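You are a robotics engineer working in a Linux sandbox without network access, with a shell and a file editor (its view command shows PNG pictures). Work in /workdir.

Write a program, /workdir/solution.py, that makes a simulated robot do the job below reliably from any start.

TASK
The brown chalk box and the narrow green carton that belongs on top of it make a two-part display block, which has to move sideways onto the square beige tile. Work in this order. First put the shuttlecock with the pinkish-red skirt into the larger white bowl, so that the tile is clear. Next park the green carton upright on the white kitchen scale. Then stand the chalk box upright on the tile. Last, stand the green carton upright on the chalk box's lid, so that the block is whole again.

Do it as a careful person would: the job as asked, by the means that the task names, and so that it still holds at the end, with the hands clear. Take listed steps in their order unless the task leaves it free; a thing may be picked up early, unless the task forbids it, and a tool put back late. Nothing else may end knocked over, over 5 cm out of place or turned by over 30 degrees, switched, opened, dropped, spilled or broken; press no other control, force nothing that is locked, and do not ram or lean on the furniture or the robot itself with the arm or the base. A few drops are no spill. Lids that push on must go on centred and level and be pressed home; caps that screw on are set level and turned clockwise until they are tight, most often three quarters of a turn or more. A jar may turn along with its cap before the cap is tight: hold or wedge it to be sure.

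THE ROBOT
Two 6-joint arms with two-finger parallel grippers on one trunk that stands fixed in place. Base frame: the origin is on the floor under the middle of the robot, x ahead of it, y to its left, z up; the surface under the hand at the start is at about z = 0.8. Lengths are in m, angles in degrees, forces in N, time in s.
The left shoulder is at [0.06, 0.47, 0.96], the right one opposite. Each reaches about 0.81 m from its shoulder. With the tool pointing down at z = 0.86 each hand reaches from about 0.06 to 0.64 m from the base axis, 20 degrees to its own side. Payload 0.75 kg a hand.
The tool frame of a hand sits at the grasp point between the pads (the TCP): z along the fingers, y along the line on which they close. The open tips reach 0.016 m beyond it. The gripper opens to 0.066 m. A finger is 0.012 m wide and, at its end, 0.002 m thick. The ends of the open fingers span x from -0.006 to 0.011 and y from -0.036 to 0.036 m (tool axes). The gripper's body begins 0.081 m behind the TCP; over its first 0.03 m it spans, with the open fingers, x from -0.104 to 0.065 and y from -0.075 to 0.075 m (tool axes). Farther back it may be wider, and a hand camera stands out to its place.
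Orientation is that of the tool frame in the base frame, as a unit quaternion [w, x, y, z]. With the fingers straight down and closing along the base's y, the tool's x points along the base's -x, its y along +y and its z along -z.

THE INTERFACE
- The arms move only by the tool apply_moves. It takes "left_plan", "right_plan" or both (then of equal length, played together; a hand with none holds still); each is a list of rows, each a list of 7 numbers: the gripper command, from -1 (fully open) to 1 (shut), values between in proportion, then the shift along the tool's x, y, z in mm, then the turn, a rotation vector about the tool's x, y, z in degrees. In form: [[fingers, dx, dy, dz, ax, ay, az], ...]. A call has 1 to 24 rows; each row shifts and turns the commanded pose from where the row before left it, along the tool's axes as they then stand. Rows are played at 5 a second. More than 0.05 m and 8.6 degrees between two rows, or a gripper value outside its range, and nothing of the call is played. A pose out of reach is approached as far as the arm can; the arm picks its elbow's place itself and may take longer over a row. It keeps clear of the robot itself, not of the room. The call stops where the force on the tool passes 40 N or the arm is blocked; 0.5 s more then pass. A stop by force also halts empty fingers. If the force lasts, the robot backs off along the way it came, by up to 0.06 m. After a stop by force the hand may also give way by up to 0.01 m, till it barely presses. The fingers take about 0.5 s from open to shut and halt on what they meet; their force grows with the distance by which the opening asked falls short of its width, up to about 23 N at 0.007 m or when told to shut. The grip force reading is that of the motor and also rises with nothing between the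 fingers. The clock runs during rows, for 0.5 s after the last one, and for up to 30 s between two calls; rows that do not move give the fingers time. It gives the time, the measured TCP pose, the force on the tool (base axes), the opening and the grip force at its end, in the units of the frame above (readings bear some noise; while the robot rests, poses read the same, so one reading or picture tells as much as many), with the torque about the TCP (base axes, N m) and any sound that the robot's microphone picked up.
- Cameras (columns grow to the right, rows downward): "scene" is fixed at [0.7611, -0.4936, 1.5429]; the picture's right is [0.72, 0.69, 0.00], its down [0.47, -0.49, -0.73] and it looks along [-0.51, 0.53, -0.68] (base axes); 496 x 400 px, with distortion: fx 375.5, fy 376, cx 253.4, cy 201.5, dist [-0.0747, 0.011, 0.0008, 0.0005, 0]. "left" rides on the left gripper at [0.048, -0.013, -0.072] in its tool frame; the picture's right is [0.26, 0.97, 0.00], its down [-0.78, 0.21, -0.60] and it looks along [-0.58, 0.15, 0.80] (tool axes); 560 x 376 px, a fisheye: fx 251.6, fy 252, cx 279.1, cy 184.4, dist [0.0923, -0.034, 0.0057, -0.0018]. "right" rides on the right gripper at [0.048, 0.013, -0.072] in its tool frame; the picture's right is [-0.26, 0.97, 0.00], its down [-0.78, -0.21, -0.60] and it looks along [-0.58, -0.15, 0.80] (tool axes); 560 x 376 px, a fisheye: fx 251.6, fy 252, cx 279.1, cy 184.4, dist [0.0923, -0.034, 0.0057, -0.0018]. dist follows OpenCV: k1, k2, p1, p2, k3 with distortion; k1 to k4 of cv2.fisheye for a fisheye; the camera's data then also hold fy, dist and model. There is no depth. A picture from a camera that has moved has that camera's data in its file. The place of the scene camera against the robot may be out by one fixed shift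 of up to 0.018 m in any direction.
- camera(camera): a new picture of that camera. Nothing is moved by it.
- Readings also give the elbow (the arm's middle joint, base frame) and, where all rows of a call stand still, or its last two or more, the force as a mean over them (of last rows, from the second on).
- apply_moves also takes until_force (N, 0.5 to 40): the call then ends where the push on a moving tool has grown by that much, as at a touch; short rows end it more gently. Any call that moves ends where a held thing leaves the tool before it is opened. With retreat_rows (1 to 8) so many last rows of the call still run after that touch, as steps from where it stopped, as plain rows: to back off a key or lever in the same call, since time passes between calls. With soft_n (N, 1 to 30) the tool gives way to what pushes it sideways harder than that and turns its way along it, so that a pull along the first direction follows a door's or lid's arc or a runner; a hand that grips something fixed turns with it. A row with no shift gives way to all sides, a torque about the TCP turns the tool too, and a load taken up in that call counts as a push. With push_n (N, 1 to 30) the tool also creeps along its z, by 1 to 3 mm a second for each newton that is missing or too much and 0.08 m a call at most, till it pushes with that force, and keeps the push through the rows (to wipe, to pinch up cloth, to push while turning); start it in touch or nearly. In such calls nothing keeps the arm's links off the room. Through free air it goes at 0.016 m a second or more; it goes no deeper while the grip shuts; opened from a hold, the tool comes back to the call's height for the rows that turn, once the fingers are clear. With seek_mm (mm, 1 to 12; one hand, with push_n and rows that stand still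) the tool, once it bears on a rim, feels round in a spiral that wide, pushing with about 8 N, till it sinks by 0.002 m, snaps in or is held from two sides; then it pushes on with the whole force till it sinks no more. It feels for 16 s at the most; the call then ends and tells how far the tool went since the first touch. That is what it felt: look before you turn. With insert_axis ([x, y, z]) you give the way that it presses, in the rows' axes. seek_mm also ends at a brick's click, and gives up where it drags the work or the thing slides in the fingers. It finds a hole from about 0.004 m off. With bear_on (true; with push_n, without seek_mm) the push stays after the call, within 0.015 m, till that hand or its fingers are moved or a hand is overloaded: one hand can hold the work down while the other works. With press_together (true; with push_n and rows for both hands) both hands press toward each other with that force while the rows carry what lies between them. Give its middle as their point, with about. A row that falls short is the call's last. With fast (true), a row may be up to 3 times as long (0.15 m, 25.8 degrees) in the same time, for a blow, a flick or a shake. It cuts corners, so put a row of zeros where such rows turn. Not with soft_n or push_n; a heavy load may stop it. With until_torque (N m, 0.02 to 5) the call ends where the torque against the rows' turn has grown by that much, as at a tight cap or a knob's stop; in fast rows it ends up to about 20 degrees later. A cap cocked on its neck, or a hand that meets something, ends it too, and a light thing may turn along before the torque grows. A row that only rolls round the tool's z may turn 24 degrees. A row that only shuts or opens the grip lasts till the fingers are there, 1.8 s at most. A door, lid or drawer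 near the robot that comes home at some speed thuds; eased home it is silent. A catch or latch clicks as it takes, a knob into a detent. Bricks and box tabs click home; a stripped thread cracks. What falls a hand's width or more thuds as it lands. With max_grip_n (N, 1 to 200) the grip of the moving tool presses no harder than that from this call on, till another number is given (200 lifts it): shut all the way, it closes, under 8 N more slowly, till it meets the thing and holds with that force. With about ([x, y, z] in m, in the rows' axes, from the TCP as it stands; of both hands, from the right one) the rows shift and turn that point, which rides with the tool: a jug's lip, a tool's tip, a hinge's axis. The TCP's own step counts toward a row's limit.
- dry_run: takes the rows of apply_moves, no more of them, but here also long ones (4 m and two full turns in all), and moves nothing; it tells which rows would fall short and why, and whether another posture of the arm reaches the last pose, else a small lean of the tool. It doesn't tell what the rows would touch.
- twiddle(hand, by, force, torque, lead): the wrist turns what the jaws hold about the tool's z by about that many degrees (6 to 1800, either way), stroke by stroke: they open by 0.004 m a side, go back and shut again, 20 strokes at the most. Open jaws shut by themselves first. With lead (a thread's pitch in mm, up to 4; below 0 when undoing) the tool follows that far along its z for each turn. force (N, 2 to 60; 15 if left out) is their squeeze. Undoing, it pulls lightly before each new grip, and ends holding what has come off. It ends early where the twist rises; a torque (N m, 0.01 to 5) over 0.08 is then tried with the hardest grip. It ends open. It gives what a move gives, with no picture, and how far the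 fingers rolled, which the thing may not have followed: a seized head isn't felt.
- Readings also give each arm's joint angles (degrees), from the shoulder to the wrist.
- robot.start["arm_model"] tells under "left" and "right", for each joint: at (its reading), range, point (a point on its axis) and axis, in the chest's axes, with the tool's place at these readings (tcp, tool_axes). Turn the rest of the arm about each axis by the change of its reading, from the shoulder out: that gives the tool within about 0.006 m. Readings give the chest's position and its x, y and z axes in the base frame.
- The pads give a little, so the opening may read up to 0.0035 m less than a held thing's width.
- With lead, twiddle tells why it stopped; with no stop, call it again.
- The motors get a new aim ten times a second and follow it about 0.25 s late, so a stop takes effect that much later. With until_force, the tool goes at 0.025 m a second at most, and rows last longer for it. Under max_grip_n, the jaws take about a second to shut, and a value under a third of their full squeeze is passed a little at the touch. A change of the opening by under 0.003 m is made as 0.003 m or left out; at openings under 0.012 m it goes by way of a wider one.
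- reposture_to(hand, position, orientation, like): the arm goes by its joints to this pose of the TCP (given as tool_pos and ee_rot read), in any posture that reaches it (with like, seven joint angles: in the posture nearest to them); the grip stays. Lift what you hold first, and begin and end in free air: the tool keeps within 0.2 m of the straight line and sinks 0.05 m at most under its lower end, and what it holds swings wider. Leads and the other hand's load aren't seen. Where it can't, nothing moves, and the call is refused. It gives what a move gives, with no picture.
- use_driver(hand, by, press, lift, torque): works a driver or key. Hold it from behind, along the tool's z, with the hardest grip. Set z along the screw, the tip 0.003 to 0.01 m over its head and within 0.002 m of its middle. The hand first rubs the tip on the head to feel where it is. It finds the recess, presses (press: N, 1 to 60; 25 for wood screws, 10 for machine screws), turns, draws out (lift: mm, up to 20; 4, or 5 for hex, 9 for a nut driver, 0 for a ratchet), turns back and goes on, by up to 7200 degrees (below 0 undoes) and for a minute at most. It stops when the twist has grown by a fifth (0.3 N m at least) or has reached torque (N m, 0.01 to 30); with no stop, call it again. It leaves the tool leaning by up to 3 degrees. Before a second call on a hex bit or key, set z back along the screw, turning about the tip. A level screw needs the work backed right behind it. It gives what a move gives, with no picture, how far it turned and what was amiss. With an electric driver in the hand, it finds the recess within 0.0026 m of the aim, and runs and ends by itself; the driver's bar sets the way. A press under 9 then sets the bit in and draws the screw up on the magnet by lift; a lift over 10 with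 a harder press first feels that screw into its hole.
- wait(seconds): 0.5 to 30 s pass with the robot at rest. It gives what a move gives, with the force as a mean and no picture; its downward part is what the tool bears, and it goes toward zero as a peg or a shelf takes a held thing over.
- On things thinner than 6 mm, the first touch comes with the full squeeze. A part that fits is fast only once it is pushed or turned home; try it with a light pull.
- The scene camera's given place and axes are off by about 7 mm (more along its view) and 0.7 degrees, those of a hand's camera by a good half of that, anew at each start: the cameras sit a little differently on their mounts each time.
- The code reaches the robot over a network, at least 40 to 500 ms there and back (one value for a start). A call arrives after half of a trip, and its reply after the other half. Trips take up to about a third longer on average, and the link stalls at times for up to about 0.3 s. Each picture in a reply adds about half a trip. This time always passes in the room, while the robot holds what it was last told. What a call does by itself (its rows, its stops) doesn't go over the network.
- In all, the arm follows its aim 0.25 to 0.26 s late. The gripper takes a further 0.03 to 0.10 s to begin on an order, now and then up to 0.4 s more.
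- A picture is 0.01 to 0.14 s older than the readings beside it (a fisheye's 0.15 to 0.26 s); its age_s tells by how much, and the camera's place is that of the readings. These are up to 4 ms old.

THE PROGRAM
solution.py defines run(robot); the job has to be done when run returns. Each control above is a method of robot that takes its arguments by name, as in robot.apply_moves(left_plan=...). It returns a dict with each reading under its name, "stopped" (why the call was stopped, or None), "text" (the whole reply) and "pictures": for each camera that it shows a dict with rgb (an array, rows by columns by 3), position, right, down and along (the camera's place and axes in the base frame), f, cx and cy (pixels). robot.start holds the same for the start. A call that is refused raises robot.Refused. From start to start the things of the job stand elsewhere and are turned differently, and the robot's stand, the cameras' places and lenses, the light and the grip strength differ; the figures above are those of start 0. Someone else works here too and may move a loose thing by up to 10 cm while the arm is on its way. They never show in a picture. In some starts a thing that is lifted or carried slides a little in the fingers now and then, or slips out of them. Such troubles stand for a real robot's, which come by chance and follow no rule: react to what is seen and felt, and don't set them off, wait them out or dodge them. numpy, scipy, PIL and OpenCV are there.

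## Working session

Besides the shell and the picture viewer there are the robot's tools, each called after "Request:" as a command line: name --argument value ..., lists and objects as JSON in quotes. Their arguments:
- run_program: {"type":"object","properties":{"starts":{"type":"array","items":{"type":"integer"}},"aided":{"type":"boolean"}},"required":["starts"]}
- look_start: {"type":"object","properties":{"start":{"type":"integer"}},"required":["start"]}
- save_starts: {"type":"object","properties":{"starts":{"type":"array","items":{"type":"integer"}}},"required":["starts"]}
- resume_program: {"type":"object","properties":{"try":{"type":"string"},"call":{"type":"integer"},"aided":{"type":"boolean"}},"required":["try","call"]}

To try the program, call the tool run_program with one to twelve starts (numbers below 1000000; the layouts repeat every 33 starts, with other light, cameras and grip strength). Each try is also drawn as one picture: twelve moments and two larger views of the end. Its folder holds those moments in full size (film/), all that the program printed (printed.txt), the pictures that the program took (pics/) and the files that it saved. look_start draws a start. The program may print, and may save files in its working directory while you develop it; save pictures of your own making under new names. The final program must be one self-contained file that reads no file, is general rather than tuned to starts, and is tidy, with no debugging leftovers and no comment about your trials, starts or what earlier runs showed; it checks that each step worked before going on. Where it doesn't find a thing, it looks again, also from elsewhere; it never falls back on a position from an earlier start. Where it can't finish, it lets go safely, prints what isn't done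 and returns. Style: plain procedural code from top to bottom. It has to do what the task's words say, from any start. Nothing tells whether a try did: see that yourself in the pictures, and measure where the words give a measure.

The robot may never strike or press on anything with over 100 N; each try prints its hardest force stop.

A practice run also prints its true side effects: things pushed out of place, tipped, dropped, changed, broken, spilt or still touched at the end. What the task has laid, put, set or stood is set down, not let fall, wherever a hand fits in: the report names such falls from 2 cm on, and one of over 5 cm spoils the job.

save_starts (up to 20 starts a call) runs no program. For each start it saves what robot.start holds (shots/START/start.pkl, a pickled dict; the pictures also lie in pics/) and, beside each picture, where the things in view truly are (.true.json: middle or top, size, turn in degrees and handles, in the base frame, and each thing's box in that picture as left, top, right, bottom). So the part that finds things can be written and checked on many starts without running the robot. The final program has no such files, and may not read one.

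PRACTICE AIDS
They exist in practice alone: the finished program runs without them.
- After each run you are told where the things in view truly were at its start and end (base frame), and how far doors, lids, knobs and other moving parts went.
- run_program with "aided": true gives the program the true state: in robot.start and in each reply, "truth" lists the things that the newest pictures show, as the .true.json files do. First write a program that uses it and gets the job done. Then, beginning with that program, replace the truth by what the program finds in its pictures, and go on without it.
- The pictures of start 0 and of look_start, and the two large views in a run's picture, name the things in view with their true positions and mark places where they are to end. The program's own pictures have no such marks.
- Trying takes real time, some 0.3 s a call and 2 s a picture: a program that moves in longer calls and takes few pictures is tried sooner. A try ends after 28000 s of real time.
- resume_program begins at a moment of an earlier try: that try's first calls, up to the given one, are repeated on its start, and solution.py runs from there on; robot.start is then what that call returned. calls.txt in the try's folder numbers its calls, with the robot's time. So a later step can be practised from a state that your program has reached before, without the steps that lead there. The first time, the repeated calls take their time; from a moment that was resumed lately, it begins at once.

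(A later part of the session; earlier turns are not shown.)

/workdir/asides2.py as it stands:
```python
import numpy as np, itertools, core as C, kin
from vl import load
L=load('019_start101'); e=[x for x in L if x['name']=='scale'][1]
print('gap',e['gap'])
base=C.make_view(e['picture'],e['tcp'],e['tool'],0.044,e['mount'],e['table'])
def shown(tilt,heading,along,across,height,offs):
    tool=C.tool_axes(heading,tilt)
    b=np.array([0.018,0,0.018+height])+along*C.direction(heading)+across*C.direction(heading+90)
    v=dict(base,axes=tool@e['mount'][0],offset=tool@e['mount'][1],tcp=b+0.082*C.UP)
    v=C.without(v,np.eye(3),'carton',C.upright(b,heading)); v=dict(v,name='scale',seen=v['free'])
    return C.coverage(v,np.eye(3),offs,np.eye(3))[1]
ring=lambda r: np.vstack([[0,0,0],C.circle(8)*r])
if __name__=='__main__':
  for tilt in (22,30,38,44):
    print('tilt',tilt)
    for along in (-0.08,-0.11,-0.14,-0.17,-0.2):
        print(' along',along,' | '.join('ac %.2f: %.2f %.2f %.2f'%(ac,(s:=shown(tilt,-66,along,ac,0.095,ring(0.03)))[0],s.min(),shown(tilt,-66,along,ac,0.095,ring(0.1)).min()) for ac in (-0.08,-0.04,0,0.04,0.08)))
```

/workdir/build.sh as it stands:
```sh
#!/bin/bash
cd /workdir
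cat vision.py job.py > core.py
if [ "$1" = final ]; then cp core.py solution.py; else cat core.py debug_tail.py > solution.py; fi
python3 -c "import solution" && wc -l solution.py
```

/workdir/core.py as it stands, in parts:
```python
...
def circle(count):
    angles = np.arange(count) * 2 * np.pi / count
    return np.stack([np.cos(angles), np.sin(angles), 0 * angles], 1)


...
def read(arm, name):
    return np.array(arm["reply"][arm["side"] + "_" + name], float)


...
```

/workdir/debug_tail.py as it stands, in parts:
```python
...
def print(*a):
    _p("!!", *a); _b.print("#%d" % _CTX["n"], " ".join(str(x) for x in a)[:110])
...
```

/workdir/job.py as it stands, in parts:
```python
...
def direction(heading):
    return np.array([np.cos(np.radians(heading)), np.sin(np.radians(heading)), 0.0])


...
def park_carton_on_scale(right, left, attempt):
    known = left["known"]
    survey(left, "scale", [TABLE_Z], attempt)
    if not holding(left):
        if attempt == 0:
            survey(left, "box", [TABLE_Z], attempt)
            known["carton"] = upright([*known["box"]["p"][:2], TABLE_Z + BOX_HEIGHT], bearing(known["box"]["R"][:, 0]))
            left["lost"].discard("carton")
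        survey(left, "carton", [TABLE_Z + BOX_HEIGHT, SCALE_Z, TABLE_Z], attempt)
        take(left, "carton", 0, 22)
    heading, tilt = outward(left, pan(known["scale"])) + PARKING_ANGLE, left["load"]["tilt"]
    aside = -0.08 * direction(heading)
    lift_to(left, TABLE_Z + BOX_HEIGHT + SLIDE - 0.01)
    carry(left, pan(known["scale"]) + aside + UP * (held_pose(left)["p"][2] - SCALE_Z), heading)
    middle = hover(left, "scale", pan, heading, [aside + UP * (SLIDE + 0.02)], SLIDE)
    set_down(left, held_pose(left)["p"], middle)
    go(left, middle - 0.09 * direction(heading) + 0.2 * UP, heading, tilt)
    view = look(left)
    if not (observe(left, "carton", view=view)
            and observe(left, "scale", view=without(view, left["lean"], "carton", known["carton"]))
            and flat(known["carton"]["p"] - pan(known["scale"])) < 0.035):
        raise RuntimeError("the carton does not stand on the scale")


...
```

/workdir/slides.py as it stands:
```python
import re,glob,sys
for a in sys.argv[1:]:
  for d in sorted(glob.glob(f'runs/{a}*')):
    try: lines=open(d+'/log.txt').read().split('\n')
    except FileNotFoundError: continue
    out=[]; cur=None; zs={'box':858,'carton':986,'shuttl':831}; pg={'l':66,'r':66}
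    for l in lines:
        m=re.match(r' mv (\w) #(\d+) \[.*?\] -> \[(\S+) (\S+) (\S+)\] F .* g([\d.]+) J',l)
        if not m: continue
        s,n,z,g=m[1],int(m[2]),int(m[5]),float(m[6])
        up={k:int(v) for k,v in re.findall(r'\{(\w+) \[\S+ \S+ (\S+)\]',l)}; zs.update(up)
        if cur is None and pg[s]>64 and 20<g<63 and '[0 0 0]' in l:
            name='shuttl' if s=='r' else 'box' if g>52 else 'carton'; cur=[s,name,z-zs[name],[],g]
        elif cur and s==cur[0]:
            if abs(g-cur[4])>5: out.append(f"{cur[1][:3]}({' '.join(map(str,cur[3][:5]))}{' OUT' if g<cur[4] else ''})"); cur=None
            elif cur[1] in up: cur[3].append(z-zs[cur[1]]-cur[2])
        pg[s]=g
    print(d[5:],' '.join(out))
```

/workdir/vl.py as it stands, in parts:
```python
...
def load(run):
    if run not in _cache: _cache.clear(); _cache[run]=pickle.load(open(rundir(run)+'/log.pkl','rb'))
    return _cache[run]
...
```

```bash
cd /workdir && f=$(ls shots/0/pics/*.true.json | head -1); head -c 600 $f; echo; grep -h -o -E '"name": "[^"]*(bottle|laptop|glass)[^"]*"' shots/*/pics/*.true.json | sort | uniq -c; python3 - <<'E'
import json,glob,pickle,numpy as np,cv2
# triangulate the bottles' tops from two hand pictures if no truth lists them
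for f in sorted(glob.glob('shots/*/pics/*.true.json')):
    t=open(f).read()
    if 'pump bottle' in t:
        d=json.loads(t); L=d if isinstance(d,list) else [v for v in d.values() if isinstance(v,list)][0]
        print(f,[(x['name'],x.get('centre'),x.get('size')) for x in L if 'bottle' in x['name'] or 'tile' in x['name']]); break
E
```

```text
{"time_s": 0.0, "things": [{"name": "pink shuttlecock", "centre": [0.311, -0.112, 0.831], "size": [0.053, 0.053, 0.094], "yaw": -84.0, "tilt": 86, "foot_top_z": [0.796, 0.866], "box": [52, -5, 125, 78]}, {"name": "mixing bowl", "centre": [0.335, -0.283, 0.834], "size": [0.15, 0.148, 0.068], "yaw": 71.0, "tilt": 0, "foot_top_z": [0.8, 0.868], "box": [-21, -16, 72, 115]}, {"name": "gel carton", "centre": [0.33, 0.121, 0.986], "size": [0.046, 0.04, 0.136], "yaw": -145.0, "tilt": 0, "foot_top_z": [0.918, 1.054], "box": [142, 51, 254, 155]}, {"name": "kitchen scale pan", "top": [0.368, 0.3, 0.818],
      6 "name": "water mist bottle trigger"
      6 "name": "water mist bottle"
```

```bash
cd /workdir && python3 - <<'E'
from PIL import Image
a=Image.open('runs/021_start26/pics/034_left.png').crop((460,120,560,270)).resize((600,900),Image.LANCZOS)
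b=Image.open('runs/021_start28/pics/036_left.png').crop((460,150,560,300)).resize((600,900),Image.LANCZOS)
c=Image.open('runs/021_start28/pics/000_scene.png'); print(c.size)
c=c.crop((100,0,300,150)).resize((800,600),Image.LANCZOS)
o=Image.new('RGB',(2000,900)); o.paste(a,(0,0)); o.paste(b,(600,0)); o.paste(c,(1200,0)); o.save('v/a.png')
E
cat runs/021_start28/pics/000_scene.json
```

```text
(496, 400)
{"position": [0.2523, -0.6691, 1.5296], "right": [0.954, -0.2998, 0.0], "down": [-0.1847, -0.5878, -0.7876], "along": [0.2361, 0.7514, -0.6161], "f": 431.0, "cx": 253.4, "cy": 201.5, "fy": 431.6, "dist": [-0.0747, 0.011, 0.0008, 0.0005, 0], "model": "radial", "age_s": 0.064}
```

View /workdir/v/a.png

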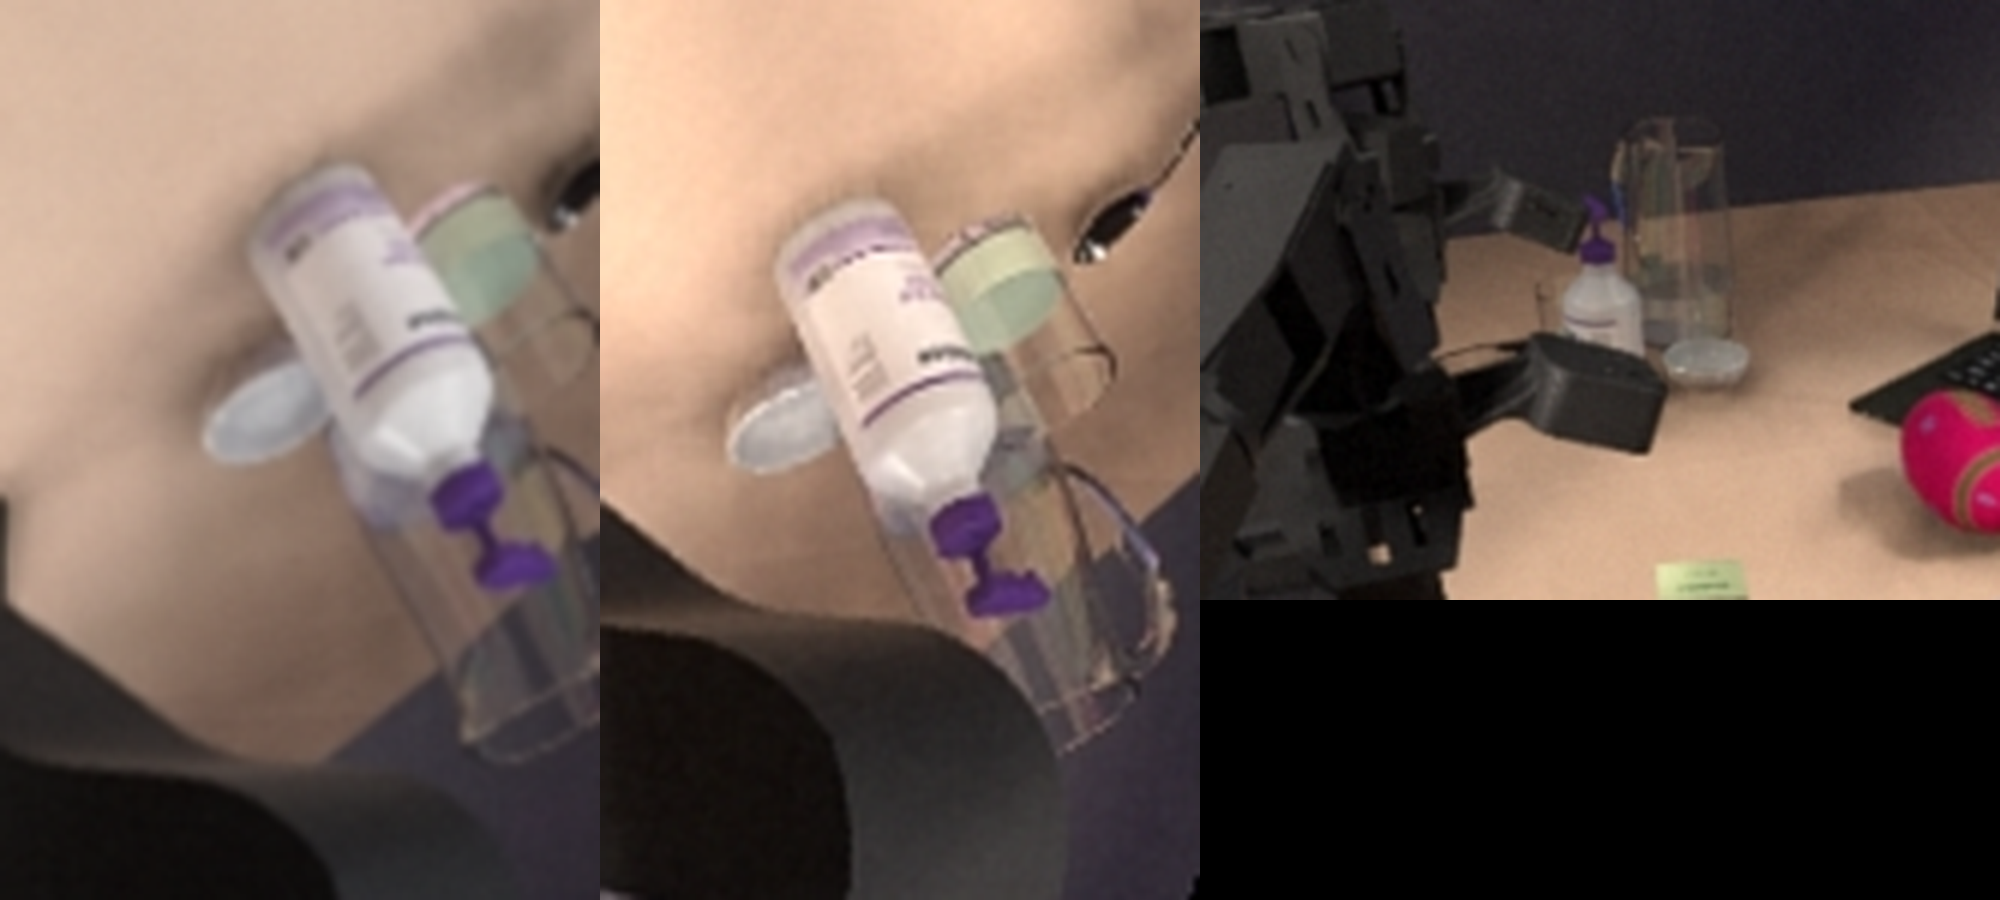

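```bash
cd /workdir && python3 - <<'E'
import json,numpy as np,cv2
def ray(f,uv):
    j=json.load(open(f)); K=np.array([[j['f'],0,j['cx']],[0,j['fy'],j['cy']],[0,0,1]]); p=np.array([[uv]],float)
    x=(cv2.fisheye.undistortPoints(p,K,np.array(j['dist'])) if j['model']=='fisheye' else cv2.undistortPoints(p,K,np.array(j['dist'],float)))[0,0]
    d=np.array([j['right'],j['down'],j['along']]).T@[*x,1]; return np.array(j['position']),d/np.linalg.norm(d)
for n,a,b in [('pump top',(198.7,51.3),(527.5,249)),('jug top',(218.7,33.7),(541.7,266.7))]:
    (p,u),(q,v)=ray('runs/021_start28/pics/000_scene.json',a),ray('runs/021_start28/pics/036_left.json',b)
    s,t=np.linalg.lstsq(np.array([u,-v]).T,q-p,rcond=None)[0]
    print(n,(p+s*u-[0.4,-0.03,0]).round(3),(q+t*v-[0.4,-0.03,0]).round(3))
E
```

```text
pump top [0.106 0.779 1.047] [0.105 0.793 1.089]
jug top [0.216 0.946 1.048] [0.206 0.965 1.103]
```

```bash
cd /workdir && python3 - <<'E'
import json,numpy as np,cv2,glob,re
tiles={20:(.35,-.08),21:(.35,.02),25:(.35,-.03),28:(.4,-.03),31:(.35,-.03),32:(.3,-.03)}
A=np.zeros((3,3)); B=np.zeros(3); R=[]
for s,t in tiles.items():
    d=glob.glob(f'runs/02[01]_start{s}/pics')[0]; j=json.load(open(d+'/000_scene.json')); im=cv2.imread(d+'/000_scene.png').astype(float)
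    ax=np.array([j['right'],j['down'],j['along']]); K=np.array([[j['f'],0,j['cx']],[0,j['fy'],j['cy']],[0,0,1]])
    g=ax@(np.array([t[0]+.1,t[1]+.85,1.0])-j['position']); uv=K@(g/g[2])
    b,gr,r=np.moveaxis(im,2,0); m=(b>1.9*gr)&(r>1.3*gr)&(b>r)&(b>55)
    yy,xx=np.indices(m.shape); m&=np.hypot(xx-uv[0],yy-uv[1])<40
    if m.sum()<8: print(s,'none'); continue
    top=yy[m].min(); px=[xx[m&(yy<top+3)].mean(),top]
    x=cv2.undistortPoints(np.array([[px]],float),K,np.array(j['dist'],float))[0,0]; u=ax.T@[*x,1]; u/=np.linalg.norm(u)
    p=np.array(j['position'])-[*t,0]; P=np.eye(3)-np.outer(u,u); A+=P; B+=P@p; R.append((s,P,p))
X=np.linalg.solve(A,B); print('pump top from the tile',X.round(3),[(s,round(float(np.linalg.norm(P@(X-p))),3)) for s,P,p in R])
E
```

```text
21 none
25 none
pump top from the tile [0.122 0.888 1.023] [(20, 0.003), (28, 0.011), (31, 0.015), (32, 0.014)]
```

```bash
cd /workdir && python3 - <<'E'
import numpy as np, core as C
from asides2 import shown
disc=np.vstack([[0,0,0],C.circle(8)*0.05,C.circle(16)*0.1])
for tilt in (22,30,38,44):
    s=np.sin(np.radians(tilt)); first=shown(tilt,-66,-0.26*s,0.08,0.095,disc)
    print('tilt',tilt,'first: mid %.2f min %.2f share>0.22: %.2f'%(first[0],first.min(),(first>0.22).mean()))
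    res=[]
    for k in (0.1,0.18,0.26,0.34):
        for ac in (-0.08,-0.04,0,0.04,0.12,0.16):
            both=np.maximum(first,shown(tilt,-66,-k*s,ac,0.095,disc)); res.append((round(float(both.min()),2),round(float((both>0.22).mean()),2),k,ac))
    print('  ',sorted(res,reverse=True)[:6])
E
```

```text
gap 0.0393
tilt 22 first: mid 0.59 min 0.20 share>0.22: 0.96
   [(0.4, 1.0, 0.34, 0.16), (0.36, 1.0, 0.34, 0.12), (0.33, 1.0, 0.34, -0.08), (0.32, 1.0, 0.26, -0.08), (0.31, 1.0, 0.34, -0.04), (0.31, 1.0, 0.18, -0.08)]
tilt 30 first: mid 0.55 min 0.19 share>0.22: 0.92
   [(0.48, 1.0, 0.34, 0.16), (0.35, 1.0, 0.34, 0.12), (0.33, 1.0, 0.34, -0.08), (0.29, 1.0, 0.34, -0.04), (0.28, 1.0, 0.34, 0.04), (0.28, 1.0, 0.34, 0)]
tilt 38 first: mid 0.54 min 0.15 share>0.22: 0.88
   [(0.51, 1.0, 0.34, 0.16), (0.37, 1.0, 0.34, 0.12), (0.29, 1.0, 0.34, -0.08), (0.26, 1.0, 0.34, -0.04), (0.26, 1.0, 0.26, -0.08), (0.25, 1.0, 0.34, 0.04)]
tilt 44 first: mid 0.49 min 0.12 share>0.22: 0.84
   [(0.46, 1.0, 0.34, 0.16), (0.34, 1.0, 0.34, 0.12), (0.24, 1.0, 0.34, -0.08), (0.22, 1.0, 0.34, 0.04), (0.21, 0.96, 0.34, -0.04), (0.21, 0.96, 0.26, -0.08)]
```

```bash
cd /workdir && python3 - <<'E'
s=open('job.py').read()
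old='    aside = -0.08 * direction(heading)\n'
new='    aside = 0.08 * direction(heading + 90) - 0.26 * np.sin(np.radians(tilt)) * direction(heading)\n'
assert s.count(old)==1
open('job.py','w').write(s.replace(old,new))
E
./build.sh; diff job_020.py job.py
```

```text
975 solution.py
435c435
<     aside = -0.08 * direction(heading)
---
>     aside = 0.08 * direction(heading + 90) - 0.26 * np.sin(np.radians(tilt)) * direction(heading)
```

Request:
run_program --starts '[59,61,92,94,62,57]' --aided true

```text
start 59: the program ran to its end; ended at 277 s after 166 calls; force stops 0; side effects: none; picture: runs/024_start59/film.png
truly, at the start (base frame, m): pink shuttlecock middle [0.311, -0.062, 0.831], turned -84.0 degrees; mixing bowl middle [0.367, -0.288, 0.834], turned -172.0 degrees; gel carton middle [0.465, 0.092, 0.986], turned 83.0 degrees; kitchen scale pan top [0.368, 0.35, 0.818], turned -90.0 degrees; chalk box middle [0.465, 0.092, 0.858], turned 83.0 degrees; swatch tile middle [0.35, -0.03, 0.806], turned -90.0 degrees; chalk box lid middle [0.465, 0.092, 0.918], turned to -0.0 degrees (shut 0.0, open 170.0); gel carton lid middle [0.466, 0.092, 1.055], turned to -0.0 degrees (shut 0.0, open 170.0); kitchen scale tare button middle [0.264, 0.295, 0.819], slid to -0.0 (shut 0.0, open 0.002); kitchen scale middle [0.35, 0.35, 0.809], turned -90.0 degrees
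truly, at the end (base frame, m): pink shuttlecock middle [0.372, -0.282, 0.838], turned -136.0 degrees; mixing bowl middle [0.367, -0.288, 0.834], turned -172.0 degrees; gel carton middle [0.357, -0.04, 0.998], turned 33.0 degrees; kitchen scale pan top [0.368, 0.35, 0.818], turned -90.0 degrees; chalk box middle [0.354, -0.039, 0.87], turned 122.0 degrees; swatch tile middle [0.35, -0.031, 0.806], turned -90.0 degrees; chalk box lid middle [0.354, -0.039, 0.93], turned to -0.0 degrees (shut 0.0, open 170.0); gel carton lid middle [0.357, -0.041, 1.067], turned to -0.0 degrees (shut 0.0, open 170.0); kitchen scale tare button middle [0.264, 0.295, 0.819], slid to -0.0 (shut 0.0, open 0.002); lid middle [0.305, -0.57, 0.848], turned -90.0 degrees; kitchen scale middle [0.35, 0.35, 0.809], turned -90.0 degrees; blue shuttlecock middle [0.655, -0.368, 0.821], turned 25.0 degrees; aloe gel jar middle [0.305, -0.57, 0.825], turned -90.0 degrees
truly, parts that move: chalk box lid turns from 0 (shut) to 170 (open) degrees: -0 at the start, -0 to -0 on the way, -0 at the end; gel carton lid turns from 0 (shut) to 170 (open) degrees: -0 at the start, -0 to -0 on the way, -0 at the end; kitchen scale tare button slides from 0 (shut) to 2 (open) mm: -0 at the start, -0 to -0 on the way, -0 at the end
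#166 Done.

start 61: the program ran to its end; ended at 209 s after 163 calls; force stops 0; side effects: none; picture: runs/024_start61/film.png
truly, at the start (base frame, m): pink shuttlecock middle [0.361, -0.062, 0.831], turned -84.0 degrees; mixing bowl middle [0.483, -0.233, 0.834], turned -84.0 degrees; gel carton middle [0.44, 0.105, 0.986], turned 171.0 degrees; kitchen scale pan top [0.418, 0.35, 0.818], turned -90.0 degrees; chalk box middle [0.44, 0.105, 0.858], turned 171.0 degrees; swatch tile middle [0.4, -0.03, 0.806], turned -90.0 degrees; chalk box lid middle [0.44, 0.105, 0.918], turned to -0.0 degrees (shut 0.0, open 170.0); gel carton lid middle [0.44, 0.106, 1.055], turned to -0.0 degrees (shut 0.0, open 170.0); kitchen scale tare button middle [0.314, 0.295, 0.819], slid to -0.0 (shut 0.0, open 0.002); kitchen scale middle [0.4, 0.35, 0.809], turned -90.0 degrees
truly, at the end (base frame, m): pink shuttlecock middle [0.488, -0.229, 0.838], turned -96.0 degrees; mixing bowl middle [0.483, -0.233, 0.834], turned -84.0 degrees; gel carton middle [0.406, -0.039, 0.998], turned 129.0 degrees; kitchen scale pan top [0.418, 0.35, 0.818], turned -90.0 degrees; chalk box middle [0.404, -0.036, 0.87], turned 129.0 degrees; swatch tile middle [0.4, -0.031, 0.806], turned -90.0 degrees; chalk box lid middle [0.405, -0.036, 0.93], turned to -0.0 degrees (shut 0.0, open 170.0); gel carton lid middle [0.406, -0.039, 1.067], turned to -0.0 degrees (shut 0.0, open 170.0); kitchen scale tare button middle [0.314, 0.295, 0.819], slid to -0.0 (shut 0.0, open 0.002); blue shuttlecock middle [0.705, -0.368, 0.821], turned 25.0 degrees; lid middle [0.355, -0.57, 0.848], turned -90.0 degrees; kitchen scale middle [0.4, 0.35, 0.809], turned -90.0 degrees;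 aloe gel jar middle [0.355, -0.57, 0.825], turned -90.0 degrees
truly, parts that move: chalk box lid turns from 0 (shut) to 170 (open) degrees: -0 at the start, -0 to -0 on the way, -0 at the end; gel carton lid turns from 0 (shut) to 170 (open) degrees: -0 at the start, -0 to -0 on the way, -0 at the end; kitchen scale tare button slides from 0 (shut) to 2 (open) mm: -0 at the start, -0 to -0 on the way, -0 at the end
#163 Done.

start 92: the program ran to its end; ended at 278 s after 187 calls; force stops 0; side effects: none; picture: runs/024_start92/film.png
truly, at the start (base frame, m): pink shuttlecock middle [0.311, -0.062, 0.831], turned -84.0 degrees; mixing bowl middle [0.367, -0.288, 0.834], turned -173.0 degrees; gel carton middle [0.465, 0.092, 0.986], turned 83.0 degrees; kitchen scale pan top [0.368, 0.35, 0.818], turned -90.0 degrees; chalk box middle [0.465, 0.092, 0.858], turned 83.0 degrees; swatch tile middle [0.35, -0.03, 0.806], turned -90.0 degrees; chalk box lid middle [0.466, 0.092, 0.918], turned to -0.0 degrees (shut 0.0, open 170.0); gel carton lid middle [0.466, 0.092, 1.055], turned to -0.0 degrees (shut 0.0, open 170.0); kitchen scale tare button middle [0.264, 0.295, 0.819], slid to -0.0 (shut 0.0, open 0.002); kitchen scale middle [0.35, 0.35, 0.809], turned -90.0 degrees
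truly, at the end (base frame, m): pink shuttlecock middle [0.372, -0.284, 0.838], turned -111.0 degrees; mixing bowl middle [0.367, -0.288, 0.834], turned -173.0 degrees; gel carton middle [0.342, -0.035, 0.998], turned 42.0 degrees; kitchen scale pan top [0.368, 0.35, 0.818], turned -90.0 degrees; chalk box middle [0.34, -0.03, 0.87], turned 133.0 degrees; swatch tile middle [0.35, -0.031, 0.806], turned -90.0 degrees; chalk box lid middle [0.34, -0.029, 0.93], turned to -0.0 degrees (shut 0.0, open 170.0); gel carton lid middle [0.343, -0.035, 1.067], turned to -0.0 degrees (shut 0.0, open 170.0); kitchen scale tare button middle [0.264, 0.295, 0.819], slid to -0.0 (shut 0.0, open 0.002); lid middle [0.305, -0.57, 0.848], turned -90.0 degrees; kitchen scale middle [0.35, 0.35, 0.809], turned -90.0 degrees; aloe gel jar middle [0.305, -0.57, 0.825], turned -90.0 degrees; blue shuttlecock middle [0.654, -0.368, 0.821], turned 25.0 degrees
truly, parts that move: chalk box lid turns from 0 (shut) to 170 (open) degrees: -0 at the start, -0 to 7.3 on the way, -0 at the end; gel carton lid turns from 0 (shut) to 170 (open) degrees: -0 at the start, -0 to -0 on the way, -0 at the end; kitchen scale tare button slides from 0 (shut) to 2 (open) mm: -0 at the start, -0 to -0 on the way, -0 at the end; gel carton tuck flap turns from 0 (shut) to 80 (open) degrees: 0.1 at the start, 0.1 to 1.1 on the way, 1.1 at the end
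#98 stand box on tile: stopped in row 3 (left hand): the held thing left the tool; the commanded pose is now the m
#187 Done.

start 94: the program ran to its end; ended at 360 s after 229 calls; force stops 0; side effects: none; picture: runs/024_start94/film.png
truly, at the start (base frame, m): pink shuttlecock middle [0.361, -0.062, 0.831], turned -84.0 degrees; mixing bowl middle [0.483, -0.233, 0.834], turned -84.0 degrees; gel carton middle [0.44, 0.105, 0.986], turned 171.0 degrees; kitchen scale pan top [0.418, 0.35, 0.818], turned -90.0 degrees; chalk box middle [0.44, 0.105, 0.858], turned 171.0 degrees; swatch tile middle [0.4, -0.03, 0.806], turned -90.0 degrees; chalk box lid middle [0.44, 0.105, 0.918], turned to -0.0 degrees (shut 0.0, open 170.0); gel carton lid middle [0.44, 0.106, 1.055], turned to -0.0 degrees (shut 0.0, open 170.0); kitchen scale tare button middle [0.314, 0.295, 0.819], slid to -0.0 (shut 0.0, open 0.002); kitchen scale middle [0.4, 0.35, 0.809], turned -90.0 degrees
truly, at the end (base frame, m): pink shuttlecock middle [0.488, -0.229, 0.838], turned -101.0 degrees; mixing bowl middle [0.483, -0.233, 0.834], turned -84.0 degrees; gel carton middle [0.408, -0.042, 0.998], turned 129.0 degrees; kitchen scale pan top [0.418, 0.35, 0.818], turned -90.0 degrees; chalk box middle [0.406, -0.041, 0.87], turned 129.0 degrees; swatch tile middle [0.4, -0.03, 0.806], turned -90.0 degrees; chalk box lid middle [0.407, -0.041, 0.93], turned to -0.0 degrees (shut 0.0, open 170.0); gel carton lid middle [0.408, -0.041, 1.067], turned to -0.0 degrees (shut 0.0, open 170.0); blue shuttlecock middle [0.705, -0.368, 0.821], turned 25.0 degrees; kitchen scale middle [0.4, 0.35, 0.809], turned -90.0 degrees
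truly, parts that move: chalk box lid turns from 0 (shut) to 170 (open) degrees: -0 at the start, -0 to 9.8 on the way, -0 at the end; gel carton lid turns from 0 (shut) to 170 (open) degrees: -0 at the start, -0 to -0 on the way, -0 at the end; kitchen scale tare button slides from 0 (shut) to 2 (open) mm: -0 at the start, -0 to -0 on the way, -0 at the end; after sun lotion pump bottle pump slides from 0 (shut) to 13 (open) mm: -0 at the start, -0 to -0 on the way, -0 at the end; chalk box tuck flap turns from 0 (shut) to 80 (open) degrees: -4.2 at the start, -4.2 to -4.2 on the way, -4.2 at the end
#95 stand box on tile: the tile is not to be seen
#115 stand box on tile: stopped in row 9 (left hand): the held thing left the tool; the commanded pose is now the m
#229 Done.

start 62: the program ran to its end; ended at 250 s after 154 calls; force stops 0; side effects: none; picture: runs/024_start62/film.png
truly, at the start (base frame, m): pink shuttlecock middle [0.311, -0.012, 0.831], turned -84.0 degrees; mixing bowl middle [0.478, -0.198, 0.834], turned 179.0 degrees; gel carton middle [0.482, 0.201, 0.986], turned 116.0 degrees; kitchen scale pan top [0.368, 0.4, 0.818], turned -90.0 degrees; chalk box middle [0.482, 0.201, 0.858], turned 116.0 degrees; swatch tile middle [0.35, 0.02, 0.806], turned -90.0 degrees; chalk box lid middle [0.482, 0.201, 0.918], turned to -0.0 degrees (shut 0.0, open 170.0); gel carton lid middle [0.482, 0.201, 1.055], turned to -0.0 degrees (shut 0.0, open 170.0); lid middle [0.305, -0.52, 0.848], turned -90.0 degrees; kitchen scale middle [0.35, 0.4, 0.809], turned -90.0 degrees; kitchen scale tare button middle [0.264, 0.345, 0.819], slid to -0.0 (shut 0.0, open 0.002); aloe gel jar middle [0.305, -0.52, 0.825], turned -90.0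 degrees; water mist bottle trigger middle [0.48, -0.719, 0.98], turned to -0.0 degrees (shut 0.0, open 20.0); makeup brush middle [0.32, -0.68, 0.816], turned -70.0 degrees; water mist bottle middle [0.48, -0.75, 0.912], turned -90.0 degrees
truly, at the end (base frame, m): pink shuttlecock middle [0.481, -0.196, 0.838], turned -103.0 degrees; mixing bowl middle [0.478, -0.198, 0.834], turned 179.0 degrees; gel carton middle [0.351, 0.008, 0.998], turned 118.0 degrees; kitchen scale pan top [0.368, 0.4, 0.818], turned -90.0 degrees; chalk box middle [0.351, 0.01, 0.87], turned 122.0 degrees; swatch tile middle [0.35, 0.019, 0.806], turned -90.0 degrees; chalk box lid middle [0.352, 0.01, 0.93], turned to -0.0 degrees (shut 0.0, open 170.0); gel carton lid middle [0.352, 0.008, 1.067], turned to -0.0 degrees (shut 0.0, open 170.0); kitchen scale tare button middle [0.264, 0.345, 0.819], slid to -0.0 (shut 0.0, open 0.002); lid middle [0.305, -0.52, 0.848], turned -90.0 degrees; blue shuttlecock middle [0.655, -0.318, 0.821], turned 25.0 degrees; aloe gel jar middle [0.305, -0.52, 0.825], turned -90.0 degrees; kitchen scale middle [0.35, 0.4, 0.809], turned -90.0 degrees
truly, parts that move: chalk box lid turns from 0 (shut) to 170 (open) degrees: -0 at the start, -0 to -0 on the way, -0 at the end; gel carton lid turns from 0 (shut) to 170 (open) degrees: -0 at the start, -0 to -0 on the way, -0 at the end; kitchen scale tare button slides from 0 (shut) to 2 (open) mm: -0 at the start, -0 to -0 on the way, -0 at the end; water mist bottle trigger turns from 0 (shut) to 20 (open) degrees: -0 at the start, -0 to -0 on the way, -0 at the end
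#154 Done.

start 57: the program ran to its end; ended at 231 s after 154 calls; force stops 0; side effects: none; picture: runs/024_start57/film.png
truly, at the start (base frame, m): pink shuttlecock middle [0.261, -0.062, 0.831], turned -84.0 degrees; mixing bowl middle [0.421, -0.233, 0.834], turned 169.0 degrees; gel carton middle [0.42, 0.181, 0.986], turned 52.0 degrees; kitchen scale pan top [0.318, 0.35, 0.818], turned -90.0 degrees; chalk box middle [0.42, 0.181, 0.858], turned 52.0 degrees; swatch tile middle [0.3, -0.03, 0.806], turned -90.0 degrees; chalk box lid middle [0.42, 0.181, 0.918], turned to -0.0 degrees (shut 0.0, open 170.0); gel carton lid middle [0.42, 0.181, 1.055], turned to -0.0 degrees (shut 0.0, open 170.0); kitchen scale tare button middle [0.214, 0.295, 0.819], slid to -0.0 (shut 0.0, open 0.002); kitchen scale middle [0.3, 0.35, 0.809], turned -90.0 degrees
truly, at the end (base frame, m): pink shuttlecock middle [0.423, -0.229, 0.838], turned -109.0 degrees; mixing bowl middle [0.421, -0.233, 0.834], turned 169.0 degrees; gel carton middle [0.306, -0.029, 0.998], turned 26.0 degrees; kitchen scale pan top [0.318, 0.35, 0.818], turned -90.0 degrees; chalk box middle [0.302, -0.03, 0.87], turned -66.0 degrees; swatch tile middle [0.3, -0.03, 0.806], turned -90.0 degrees; chalk box lid middle [0.302, -0.03, 0.93], turned to -0.0 degrees (shut 0.0, open 170.0); gel carton lid middle [0.306, -0.029, 1.067], turned to -0.0 degrees (shut 0.0, open 170.0); kitchen scale tare button middle [0.214, 0.295, 0.819], slid to -0.0 (shut 0.0, open 0.002); lid middle [0.255, -0.57, 0.848], turned -90.0 degrees; kitchen scale middle [0.3, 0.35, 0.809], turned -90.0 degrees; aloe gel jar middle [0.255, -0.57, 0.825], turned -90.0 degrees; blue shuttlecock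 middle [0.605, -0.368, 0.821], turned 25.0 degrees
truly, parts that move: chalk box lid turns from 0 (shut) to 170 (open) degrees: -0 at the start, -0 to -0 on the way, -0 at the end; gel carton lid turns from 0 (shut) to 170 (open) degrees: -0 at the start, -0 to -0 on the way, -0 at the end; kitchen scale tare button slides from 0 (shut) to 2 (open) mm: -0 at the start, -0 to -0 on the way, -0 at the end
#154 Done.
```

```bash
cd /workdir && grep -h "FIND.* l .*scale" runs/024_*/log.txt | cut -c1-130; for r in 92 94; do echo == $r; grep -B9 -A3 "TEXT.*left the tool" runs/024_start$r/log.txt | cut -c1-170; done; echo; grep -B22 -A8 "!! stand box on tile: the tile" runs/024_start94/log.txt | cut -c1-150; python3 slides.py 024 019
```

```text
FIND 8 l r0.24 lean [-0.2 -3.9] scale [311 356 797] -3/0 e0.98 f0.35 sh0.91 m1.12 err [11 6 -3] -3 
FIND 13 l r0.12 lean [ 1.4 -0.6] scale [300 335 797] -2/0 e0.97 f0.46 sh0.60 m1.26 err [0 -15 -3] -2 
FIND 14 l r0.12 lean [ 1.8 -0.8] scale [300 347 799] -1/0 e0.98 f0.33 sh0.22 m1.21 err [0 -3 -1] -1 
FIND 16 l r0.12 lean [1.2 1. ] scale [295 336 801] 179/0 e0.94 f0.49 sh0.66 m1.23 err [-5 -14 1] -1 
FIND 7 l r0.24 lean [-0.3 -1.1] scale [371 350 800] -0/0 e1.00 f0.43 sh1.00 m1.17 err [21 0 0] -0 
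FIND 12 l r0.12 lean [-0.1 -1. ] scale [344 353 800] 178/0 e1.00 f0.30 sh0.42 m1.12 err [-6 3 0] -2 
FIND 13 l r0.12 lean [-0.1 -1. ] scale [347 340 800] -3/0 e0.93 f0.46 sh0.02 m0.25 err [-3 -10 0] -3 REJECTED
FIND 14 l r0.12 lean [ 0. -1.] scale [344 352 800] -2/0 e1.00 f0.29 sh0.35 m1.22 err [-6 2 0] -2 
FIND 15 l r0.12 lean [ 0. -1.] scale [347 343 800] -3/0 e0.92 f0.82 sh0.01 m0.17 err [-3 -7 0] -3 REJECTED
FIND 17 l r0.12 lean [-2.2  0. ] scale [341 337 799] -1/0 e0.96 f0.51 sh0.13 m1.23 err [-9 -13 -1] -1 
FIND 8 l r0.24 lean [-4.8  1.2] scale [433 332 802] -2/0 e0.98 f0.21 sh0.92 m1.07 err [33 -18 2] -2 
FIND 13 l r0.12 lean [-6.8 -0.2] scale [379 336 802] 175/0 e0.98 f0.24 sh0.52 m1.08 err [-21 -14 2] -5 
FIND 14 l r0.12 lean [-5.   0.9] scale [390 351 802] -5/0 e0.82 f0.25 sh0.12 m0.97 err [-10 1 2] -5 
FIND 16 l r0.12 lean [-6.8  0.6] scale [382 331 798] 176/0 e0.86 f0.24 sh0.40 m1.04 err [-18 -19 -2] -4 
FIND 7 l r0.24 lean [ 1.9 -1.4] scale [360 406 799] 1/0 e0.99 f0.83 sh1.00 m1.21 err [10 6 -1] 1 
FIND 12 l r0.12 lean [-1.6  1. ] scale [351 386 799] -178/0 e1.00 f0.31 sh0.59 m1.22 err [1 -14 -1] 2 
FIND 13 l r0.12 lean [0.1 1.7] scale [348 395 798] 2/0 e0.98 f0.83 sh0.24 m1.30 err [-2 -5 -2] 2 
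FIND 15 l r0.12 lean [-1.2  2.3] scale [346 392 800] -178/0 e0.98 f0.48 sh0.64 m1.27 err [-4 -8 0] 2 
FIND 7 l r0.24 lean [-1.9 -1.1] scale [372 346 801] -180/0 e1.00 f0.56 sh1.00 m1.22 err [22 -4 1] 0 
FIND 12 l r0.12 lean [-0.6 -0.9] scale [347 352 801] -2/0 e1.00 f0.53 sh0.48 m1.21 err [-3 2 1] -2 
FIND 13 l r0.12 lean [-0.6 -0.9] scale [348 377 801] -2/0 e0.95 f0.33 sh0.03 m0.37 err [-2 27 1] -2 REJECTED
FIND 14 l r0.12 lean [-0.6 -0.8] scale [345 351 801] 178/0 e1.00 f0.39 sh0.39 m1.25 err [-5 1 1] -2 
FIND 15 l r0.12 lean [-0.6 -0.8] scale [347 364 801] 178/0 e0.95 f0.36 sh0.03 m0.33 err [-3 14 1] -2 REJECTED
FIND 17 l r0.12 lean [-1.5 -0. ] scale [343 342 796] -1/0 e0.93 f0.60 sh0.24 m1.25 err [-7 -8 -4] -1 
FIND 8 l r0.24 lean [-5.1  1.3] scale [434 331 800] -2/0 e0.90 f0.35 sh0.92 m1.04 err [34 -19 0] -2 
FIND 13 l r0.12 lean [-6.3  0.1] scale [376 338 800] -5/0 e0.99 f0.27 sh0.47 m1.09 err [-24 -12 0] -5 
FIND 14 l r0.12 lean [-6.1 -0.2] scale [396 337 800] -5/0 e0.89 f0.42 sh0.10 m0.89 err [-4 -13 0] -5 
FIND 15 l r0.12 lean [-6.  -0.2] scale [398 344 799] -5/0 e0.96 f0.69 sh0.05 m0.56 err [-2 -6 -1] -5 REJECTED
FIND 16 l r0.12 lean [-5.8 -1. ] scale [380 336 800] -7/0 e1.00 f0.70 sh0.46 m1.32 err [-20 -14 0] -7 
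FIND 17 l r0.12 lean [-5.  -0.9] scale [401 343 798] -6/0 e0.88 f0.51 sh0.09 m0.84 err [1 -7 -2] -6 
FIND 18 l r0.12 lean [-5.  -0.9] scale [403 366 798] -6/0 e0.93 f0.83 sh0.05 m0.53 err [3 16 -2] -6 REJECTED
FIND 20 l r0.12 lean [-6.1  1.2] scale [382 336 794] -5/0 e0.95 f0.77 sh0.26 m1.27 err [-18 -14 -6] -5 
== 92
 mv l #90 [2 1 -2] -> [463 93 954] F [-15 7 -1] g66.0 J [75 41 64 -82] N0 
FIND 25 l r0.12 lean [-1.  -0.4] box [463 92 799] 82/0 e1.00 f0.97 sh0.51 m1.32 err [-2 0 -1] -1 
 mv l #92 [0 0 -20] -> [464 92 939] F [4 0 6] g66.0 J [76 42 62 -84] N0 
 mv l #93 [-1 1 -12] -> [464 93 928] F [4 -1 6] g66.0 J [78 42 61 -86] N0 
 mv l #94 [0 0 -7] -> [464 92 921] F [4 -1 6] g66.0 J [78 43 60 -87] N0 
 mv l #95 [-1 0 -29] -> [463 92 891] F [2 -1 5] g66.0 J [80 45 57 -90] N0 
   TEXT heard: thud
 mv l #96 [0 0 0] -> [464 92 890] F [-6 4 4] g58.0 J [80 45 57 -90] N14 
 mv l #97 [0 0 52] -> [459 96 905] F [1 -1 -15] g58.0 J [78 41 62 -84] N14  {box [458 96 873] 83/3}
   TEXT stopped in row 3 (left hand): the held thing left the tool; the commanded pose is now the measured one
 mv l #98 [0 0 37] -> [462 93 955] F [0 0 0] g35.6 J [73 40 67 -80] N0  {box [463 91 858] 83/0}
!! stand box on tile: stopped in row 3 (left hand): the held thing left the tool; the commanded pose is now the measured one
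 mv l #99 [0 0 0] -> [462 93 955] F [-3 2 -1] g0.0 J [73 40 67 -80] N13 
== 94
 mv l #107 [0 0 -10] -> [444 104 936] F [2 -4 6] g66.0 J [86 -28 52 50] N0 
 mv l #108 [0 0 -6] -> [444 103 931] F [3 -3 7] g66.0 J [87 -28 51 51] N0 
 mv l #109 [0 1 -7] -> [443 104 924] F [2 -3 6] g66.0 J [87 -28 50 52] N0 
 mv l #110 [0 0 -29] -> [444 104 895] F [3 -4 7] g66.0 J [90 -30 46 54] N0 
   TEXT heard: thud
 mv l #111 [0 0 0] -> [443 103 894] F [-5 5 4] g57.8 J [90 -30 46 54] N15 
 mv l #112 [0 0 52] -> [438 111 909] F [0 0 -16] g57.8 J [87 -28 53 50] N15  {box [433 114 872] 171/2}
 mv l #113 [0 0 38] -> [438 108 947] F [1 1 -15] g59.2 J [83 -25 59 46] N13  {box [432 113 875] 171/3}
 mv l #114 [0 0 165] -> [440 107 1138] F [-19 22 -22] g59.2 J [46 -21 90 33] N13  {box [438 108 1066] 169/2}
   TEXT heard: thud | stopped in row 9 (left hand): the held thing left the tool; the commanded pose is now the measured one
 mv l #115 [-120 115 0] -> [325 217 1138] F [1 -3 4] g31.6 J [92 -23 81 41] N0  {box [349 225 858] 175/0}
!! stand box on tile: stopped in row 9 (left hand): the held thing left the tool; the commanded pose is now the measured one
 mv l #116 [0 0 0] -> [325 217 1138] F [2 -3 4] g0.0 J [92 -23 81 41] N2 

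 mv l #75 [0 0 -4] -> [424 340 910] F [3 1 7] g38.4 J [123 41 42 -86] N15  {carton [428 347 903] 121/2}
 mv l #76 [0 0 -4] -> [424 340 906] F [2 1 7] g38.4 J [124 41 42 -87] N16  {carton [429 347 899] 121/2}
 mv l #77 [0 0 -4] -> [424 339 902] F [3 0 7] g38.4 J [124 42 41 -88] N15  {carton [429 347 895] 122/2}
 mv l #78 [0 0 -4] -> [424 339 898] F [3 1 7] g38.4 J [124 42 40 -89] N15  {carton [429 347 891] 121/2}
 mv l #79 [0 0 -4] -> [424 339 894] F [2 1 7] g38.4 J [124 43 40 -90] N15  {carton [428 347 887] 122/2}
 mv l #80 [0 0 -4] -> [425 339 894] F [2 2 12] g38.4 J [125 44 39 -90] N15 
 mv l #81 [0 0 -4] -> [426 338 894] F [1 2 18] g38.4 J [125 45 39 -91] N15 
 mv l #82 [0 0 7] -> [425 339 893] F [1 1 5] g38.4 J [125 44 39 -90] N15 
 mv l #83 [0 0 0] -> [424 340 892] F [0 1 3] g66.0 J [125 43 39 -90] N0 
 mv l #84 [-28 53 99] -> [392 393 975] F [0 -2 -10] g66.0 J [122 34 59 -84] N0 
 mv l #85 [-11 29 40] -> [382 422 1015] F [1 -2 -9] g66.0 J [118 32 69 -84] N0 
FIND 19 l r0.12 lean [-3.7  0.1] carton [417 342 811] 117/0 e0.93 f0.88 sh1.00 m1.25 err [-12 -6 -7] -5 
FIND 20 l r0.12 lean [-6.1  1.2] scale [382 336 794] -5/0 e0.95 f0.77 sh0.26 m1.27 err [-18 -14 -6] -5 
 mv r #87 [0 0 41] -> [470 -237 1013] F [0 -1 -7] g66.0 J [77 4 78 12] N0 
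 mv r #88 [-104 -33 57] -> [368 -271 1080] F [12 5 3] g66.0 J [102 36 79 -79] N0 
FIND 21 r r0.12 lean [-4.6 -2.3] tile [440 4 795] 86/0 e0.73 f0.81 sh1.00 m0.95 err [40 34 -5] -4 REJECTED
 mv r #90 [-168 91 90] -> [195 -184 1176] F [-2 -9 -11] g66.0 J [85 -9 95 54] N0 
FIND 22 r r0.24 lean [-2.5 -6.2] tile [407 -33 797] -0/0 e0.73 f0.84 sh1.00 m0.95 err [7 -3 -3] -0 REJECTED
 mv r #92 [45 74 -36] -> [238 -111 1140] F [-6 -11 -8] g66.0 J [79 -5 86 37] N0 
FIND 23 r r0.24 lean [-1.1 -4.8] tile [399 -23 795] -2/0 e0.74 f0.80 sh1.00 m0.96 err [-1 7 -5] -2 REJECTED
 mv r #94 [42 -249 -20] -> [285 -355 1117] F [9 5 6] g66.0 J [106 8 90 -3] N0 
FIND 24 r r0.24 lean [-4.5 -2.1] tile [364 -201 799] -5/0 e0.40 f0.79 sh1.00 m0.62 err [-36 -171 -1] -5 REJECTED
!! stand box on tile: the tile is not to be seen
 mv l #96 [0 0 0] -> [383 423 1021] F [4 0 -2] g66.0 J [117 32 69 -84] N0 
 mv l #97 [0 0 0] -> [383 423 1021] F [4 2 -2] g66.0 J [117 32 69 -84] N0 
 mv l #98 [0 0 91] -> [385 424 1106] F [2 -1 -10] g66.0 J [102 30 84 -75] N0 
 mv l #99 [-5 -312 -92] -> [378 113 1027] F [-8 15 -7] g66.0 J [87 -22 65 42] N0 
FIND 25 l r0.12 lean [-3.5  2.2] box [446 103 802] 166/0 e0.72 f0.28 sh0.85 m0.83 err [6 -2 2] -5 
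 mv l #101 [69 -10 -37] -> [444 102 989] F [-13 16 -4] g66.0 J [80 -24 60 45] N0 
FIND 26 l r0.12 lean [-5.1  2.8] box [442 105 803] 166/0 e0.76 f0.26 sh0.53 m0.96 err [2 0 3] -5 
 mv l #103 [-2 3 -22] -> [446 102 975] F [2 -3 6] g66.0 J [81 -26 58 48] N0 
024_start57 shu(1 1 1 2 2) car(-1 0 0 7 8) box(-1 -1 0 3 4) car(1 1 -2 5 5)
024_start59 shu(-1 -1 -1 -1 -2) car(0 0 0 -3 -2) box(-1 -1 -2 -1 0) car(-1 0 -1 0 0)
024_start61 shu(0 0 0 1 1) car(-1 0 0 -9 -9) box(0 0 0 -5 -5) car(-1 -3 -5 -1 -1)
024_start62 shu(0 -1 -1 -1 -1) car(0 0 -1 -1 0) box(-1 -1 -1 -1 0) car(1 2 2 3 3)
024_start92 shu(-1 0 0 -1 -2) car(-1 -1 -1 4 5) box(0 OUT) box(1 0 1 1 5 OUT)
024_start94 shu(0 0 0 1 2) car(-1 -1 -1 -11 -10) box(1 36 36 OUT) box(0 0 0 0 -6) car(-1 -2 -6 2 2)
019_start101 shu(-1 -1 -1 -1 -3) car(-1 -1 -2 -3 -3) box(0 -1 -1 -1 0) car(0 0 0 2 2)
019_start102 shu(-1 -1 0 -1 -2) car(-1 0 0 5 5) box(-1 -1 -2 2 3) car(3 3 4 -1 -1)
019_start103 shu(-1 0 -1 0 0) car(-1 0 -1 7 6) box(-1 0 OUT) box(-1 0 0 0 5) car(28 29 31 32 31)
019_start105 shu(-1 -1 -2 -2 -2) car(-1 0 1 1 1) box(0 0 1 0 0) car(2 2 2 1 2)
```

```bash
cd /workdir && grep "FIND.*tile" runs/024_start94/log.txt | cut -c1-130; python3 vl.py 3 1.2 024_start94:21,22,23,24 >/dev/null; python3 slides.py 014 015 | grep -E "[( ](1[5-9]|[2-9][0-9])[ )]|OUT"; cat neg.py | head -40
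```

```text
FIND 21 r r0.12 lean [-4.6 -2.3] tile [440 4 795] 86/0 e0.73 f0.81 sh1.00 m0.95 err [40 34 -5] -4 REJECTED
FIND 22 r r0.24 lean [-2.5 -6.2] tile [407 -33 797] -0/0 e0.73 f0.84 sh1.00 m0.95 err [7 -3 -3] -0 REJECTED
FIND 23 r r0.24 lean [-1.1 -4.8] tile [399 -23 795] -2/0 e0.74 f0.80 sh1.00 m0.96 err [-1 7 -5] -2 REJECTED
FIND 24 r r0.24 lean [-4.5 -2.1] tile [364 -201 799] -5/0 e0.40 f0.79 sh1.00 m0.62 err [-36 -171 -1] -5 REJECTED
FIND 38 r r0.24 lean [-7.2 -0.8] tile [337 -297 800] 2/0 e0.35 f0.86 sh1.00 m0.57 err [-63 -267 0] 2 REJECTED
FIND 39 r r0.24 lean [-3.  -6.1] tile [406 -35 796] -0/0 e0.73 f0.88 sh1.00 m0.95 err [6 -5 -4] -0 REJECTED
FIND 40 r r0.24 lean [-1.  -4.7] tile [397 -23 795] 88/0 e0.67 f0.65 sh1.00 m0.99 err [-3 7 -5] -2 
FIND 41 r r0.12 lean [-6.5 -2.8] tile [417 -28 802] -3/0 e0.96 f0.91 sh1.00 m1.28 err [17 2 2] -3 
FIND 43 r r0.12 lean [-6.3 -2.8] tile [417 -28 804] -3/0 e0.98 f0.94 sh1.00 m1.30 err [17 2 4] -3 
FIND 45 r r0.12 lean [-6.3 -2.7] tile [417 -28 804] 87/0 e0.99 f0.89 sh0.51 m1.31 err [17 2 4] -3 
014_start47 shu(-1 0 0 -1 -1) car(0 0 -1 -1 -1) box(-1 -1 -1 -2 -2) car(22 22 OUT) car(5 6 6 6 6)
015_start51 shu(-1 0 0 -1 -2) car(25 25 25 33 37) box(-1 0 -1 -3 -4) car(1 1 -5 -5 -5)
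"""neg.py runs: best match when the true thing is masked out"""
from vl import *
from multiprocessing import Pool
def one(run):
    out=[]
    for i,e in enumerate(load(run)):
        if e['guess'].get('held') or not e['ok'] or (i%2 and e['radius']<.2): continue
        v=C.without(view(e),e['pose']['lean'],e['name'],e['pose']); p=replay(e,v)
        out.append((e['name'],p['match'],f"{run}:{i} r{e['radius']} "+line(e,p)))
    return out
if __name__=='__main__':
    runs=[os.path.basename(d) for a in sys.argv[1:] for d in sorted(glob.glob(f'/workdir/runs/{a}*'))]
    R=sum(Pool(2).map(one,runs),[])
    for n in sorted({r[0] for r in R}):
        r=sorted([r for r in R if r[0]==n],key=lambda r:-r[1]); print(n,len(r),[round(x[1],2) for x in r[:8]]); print('    ',r[0][2])
```

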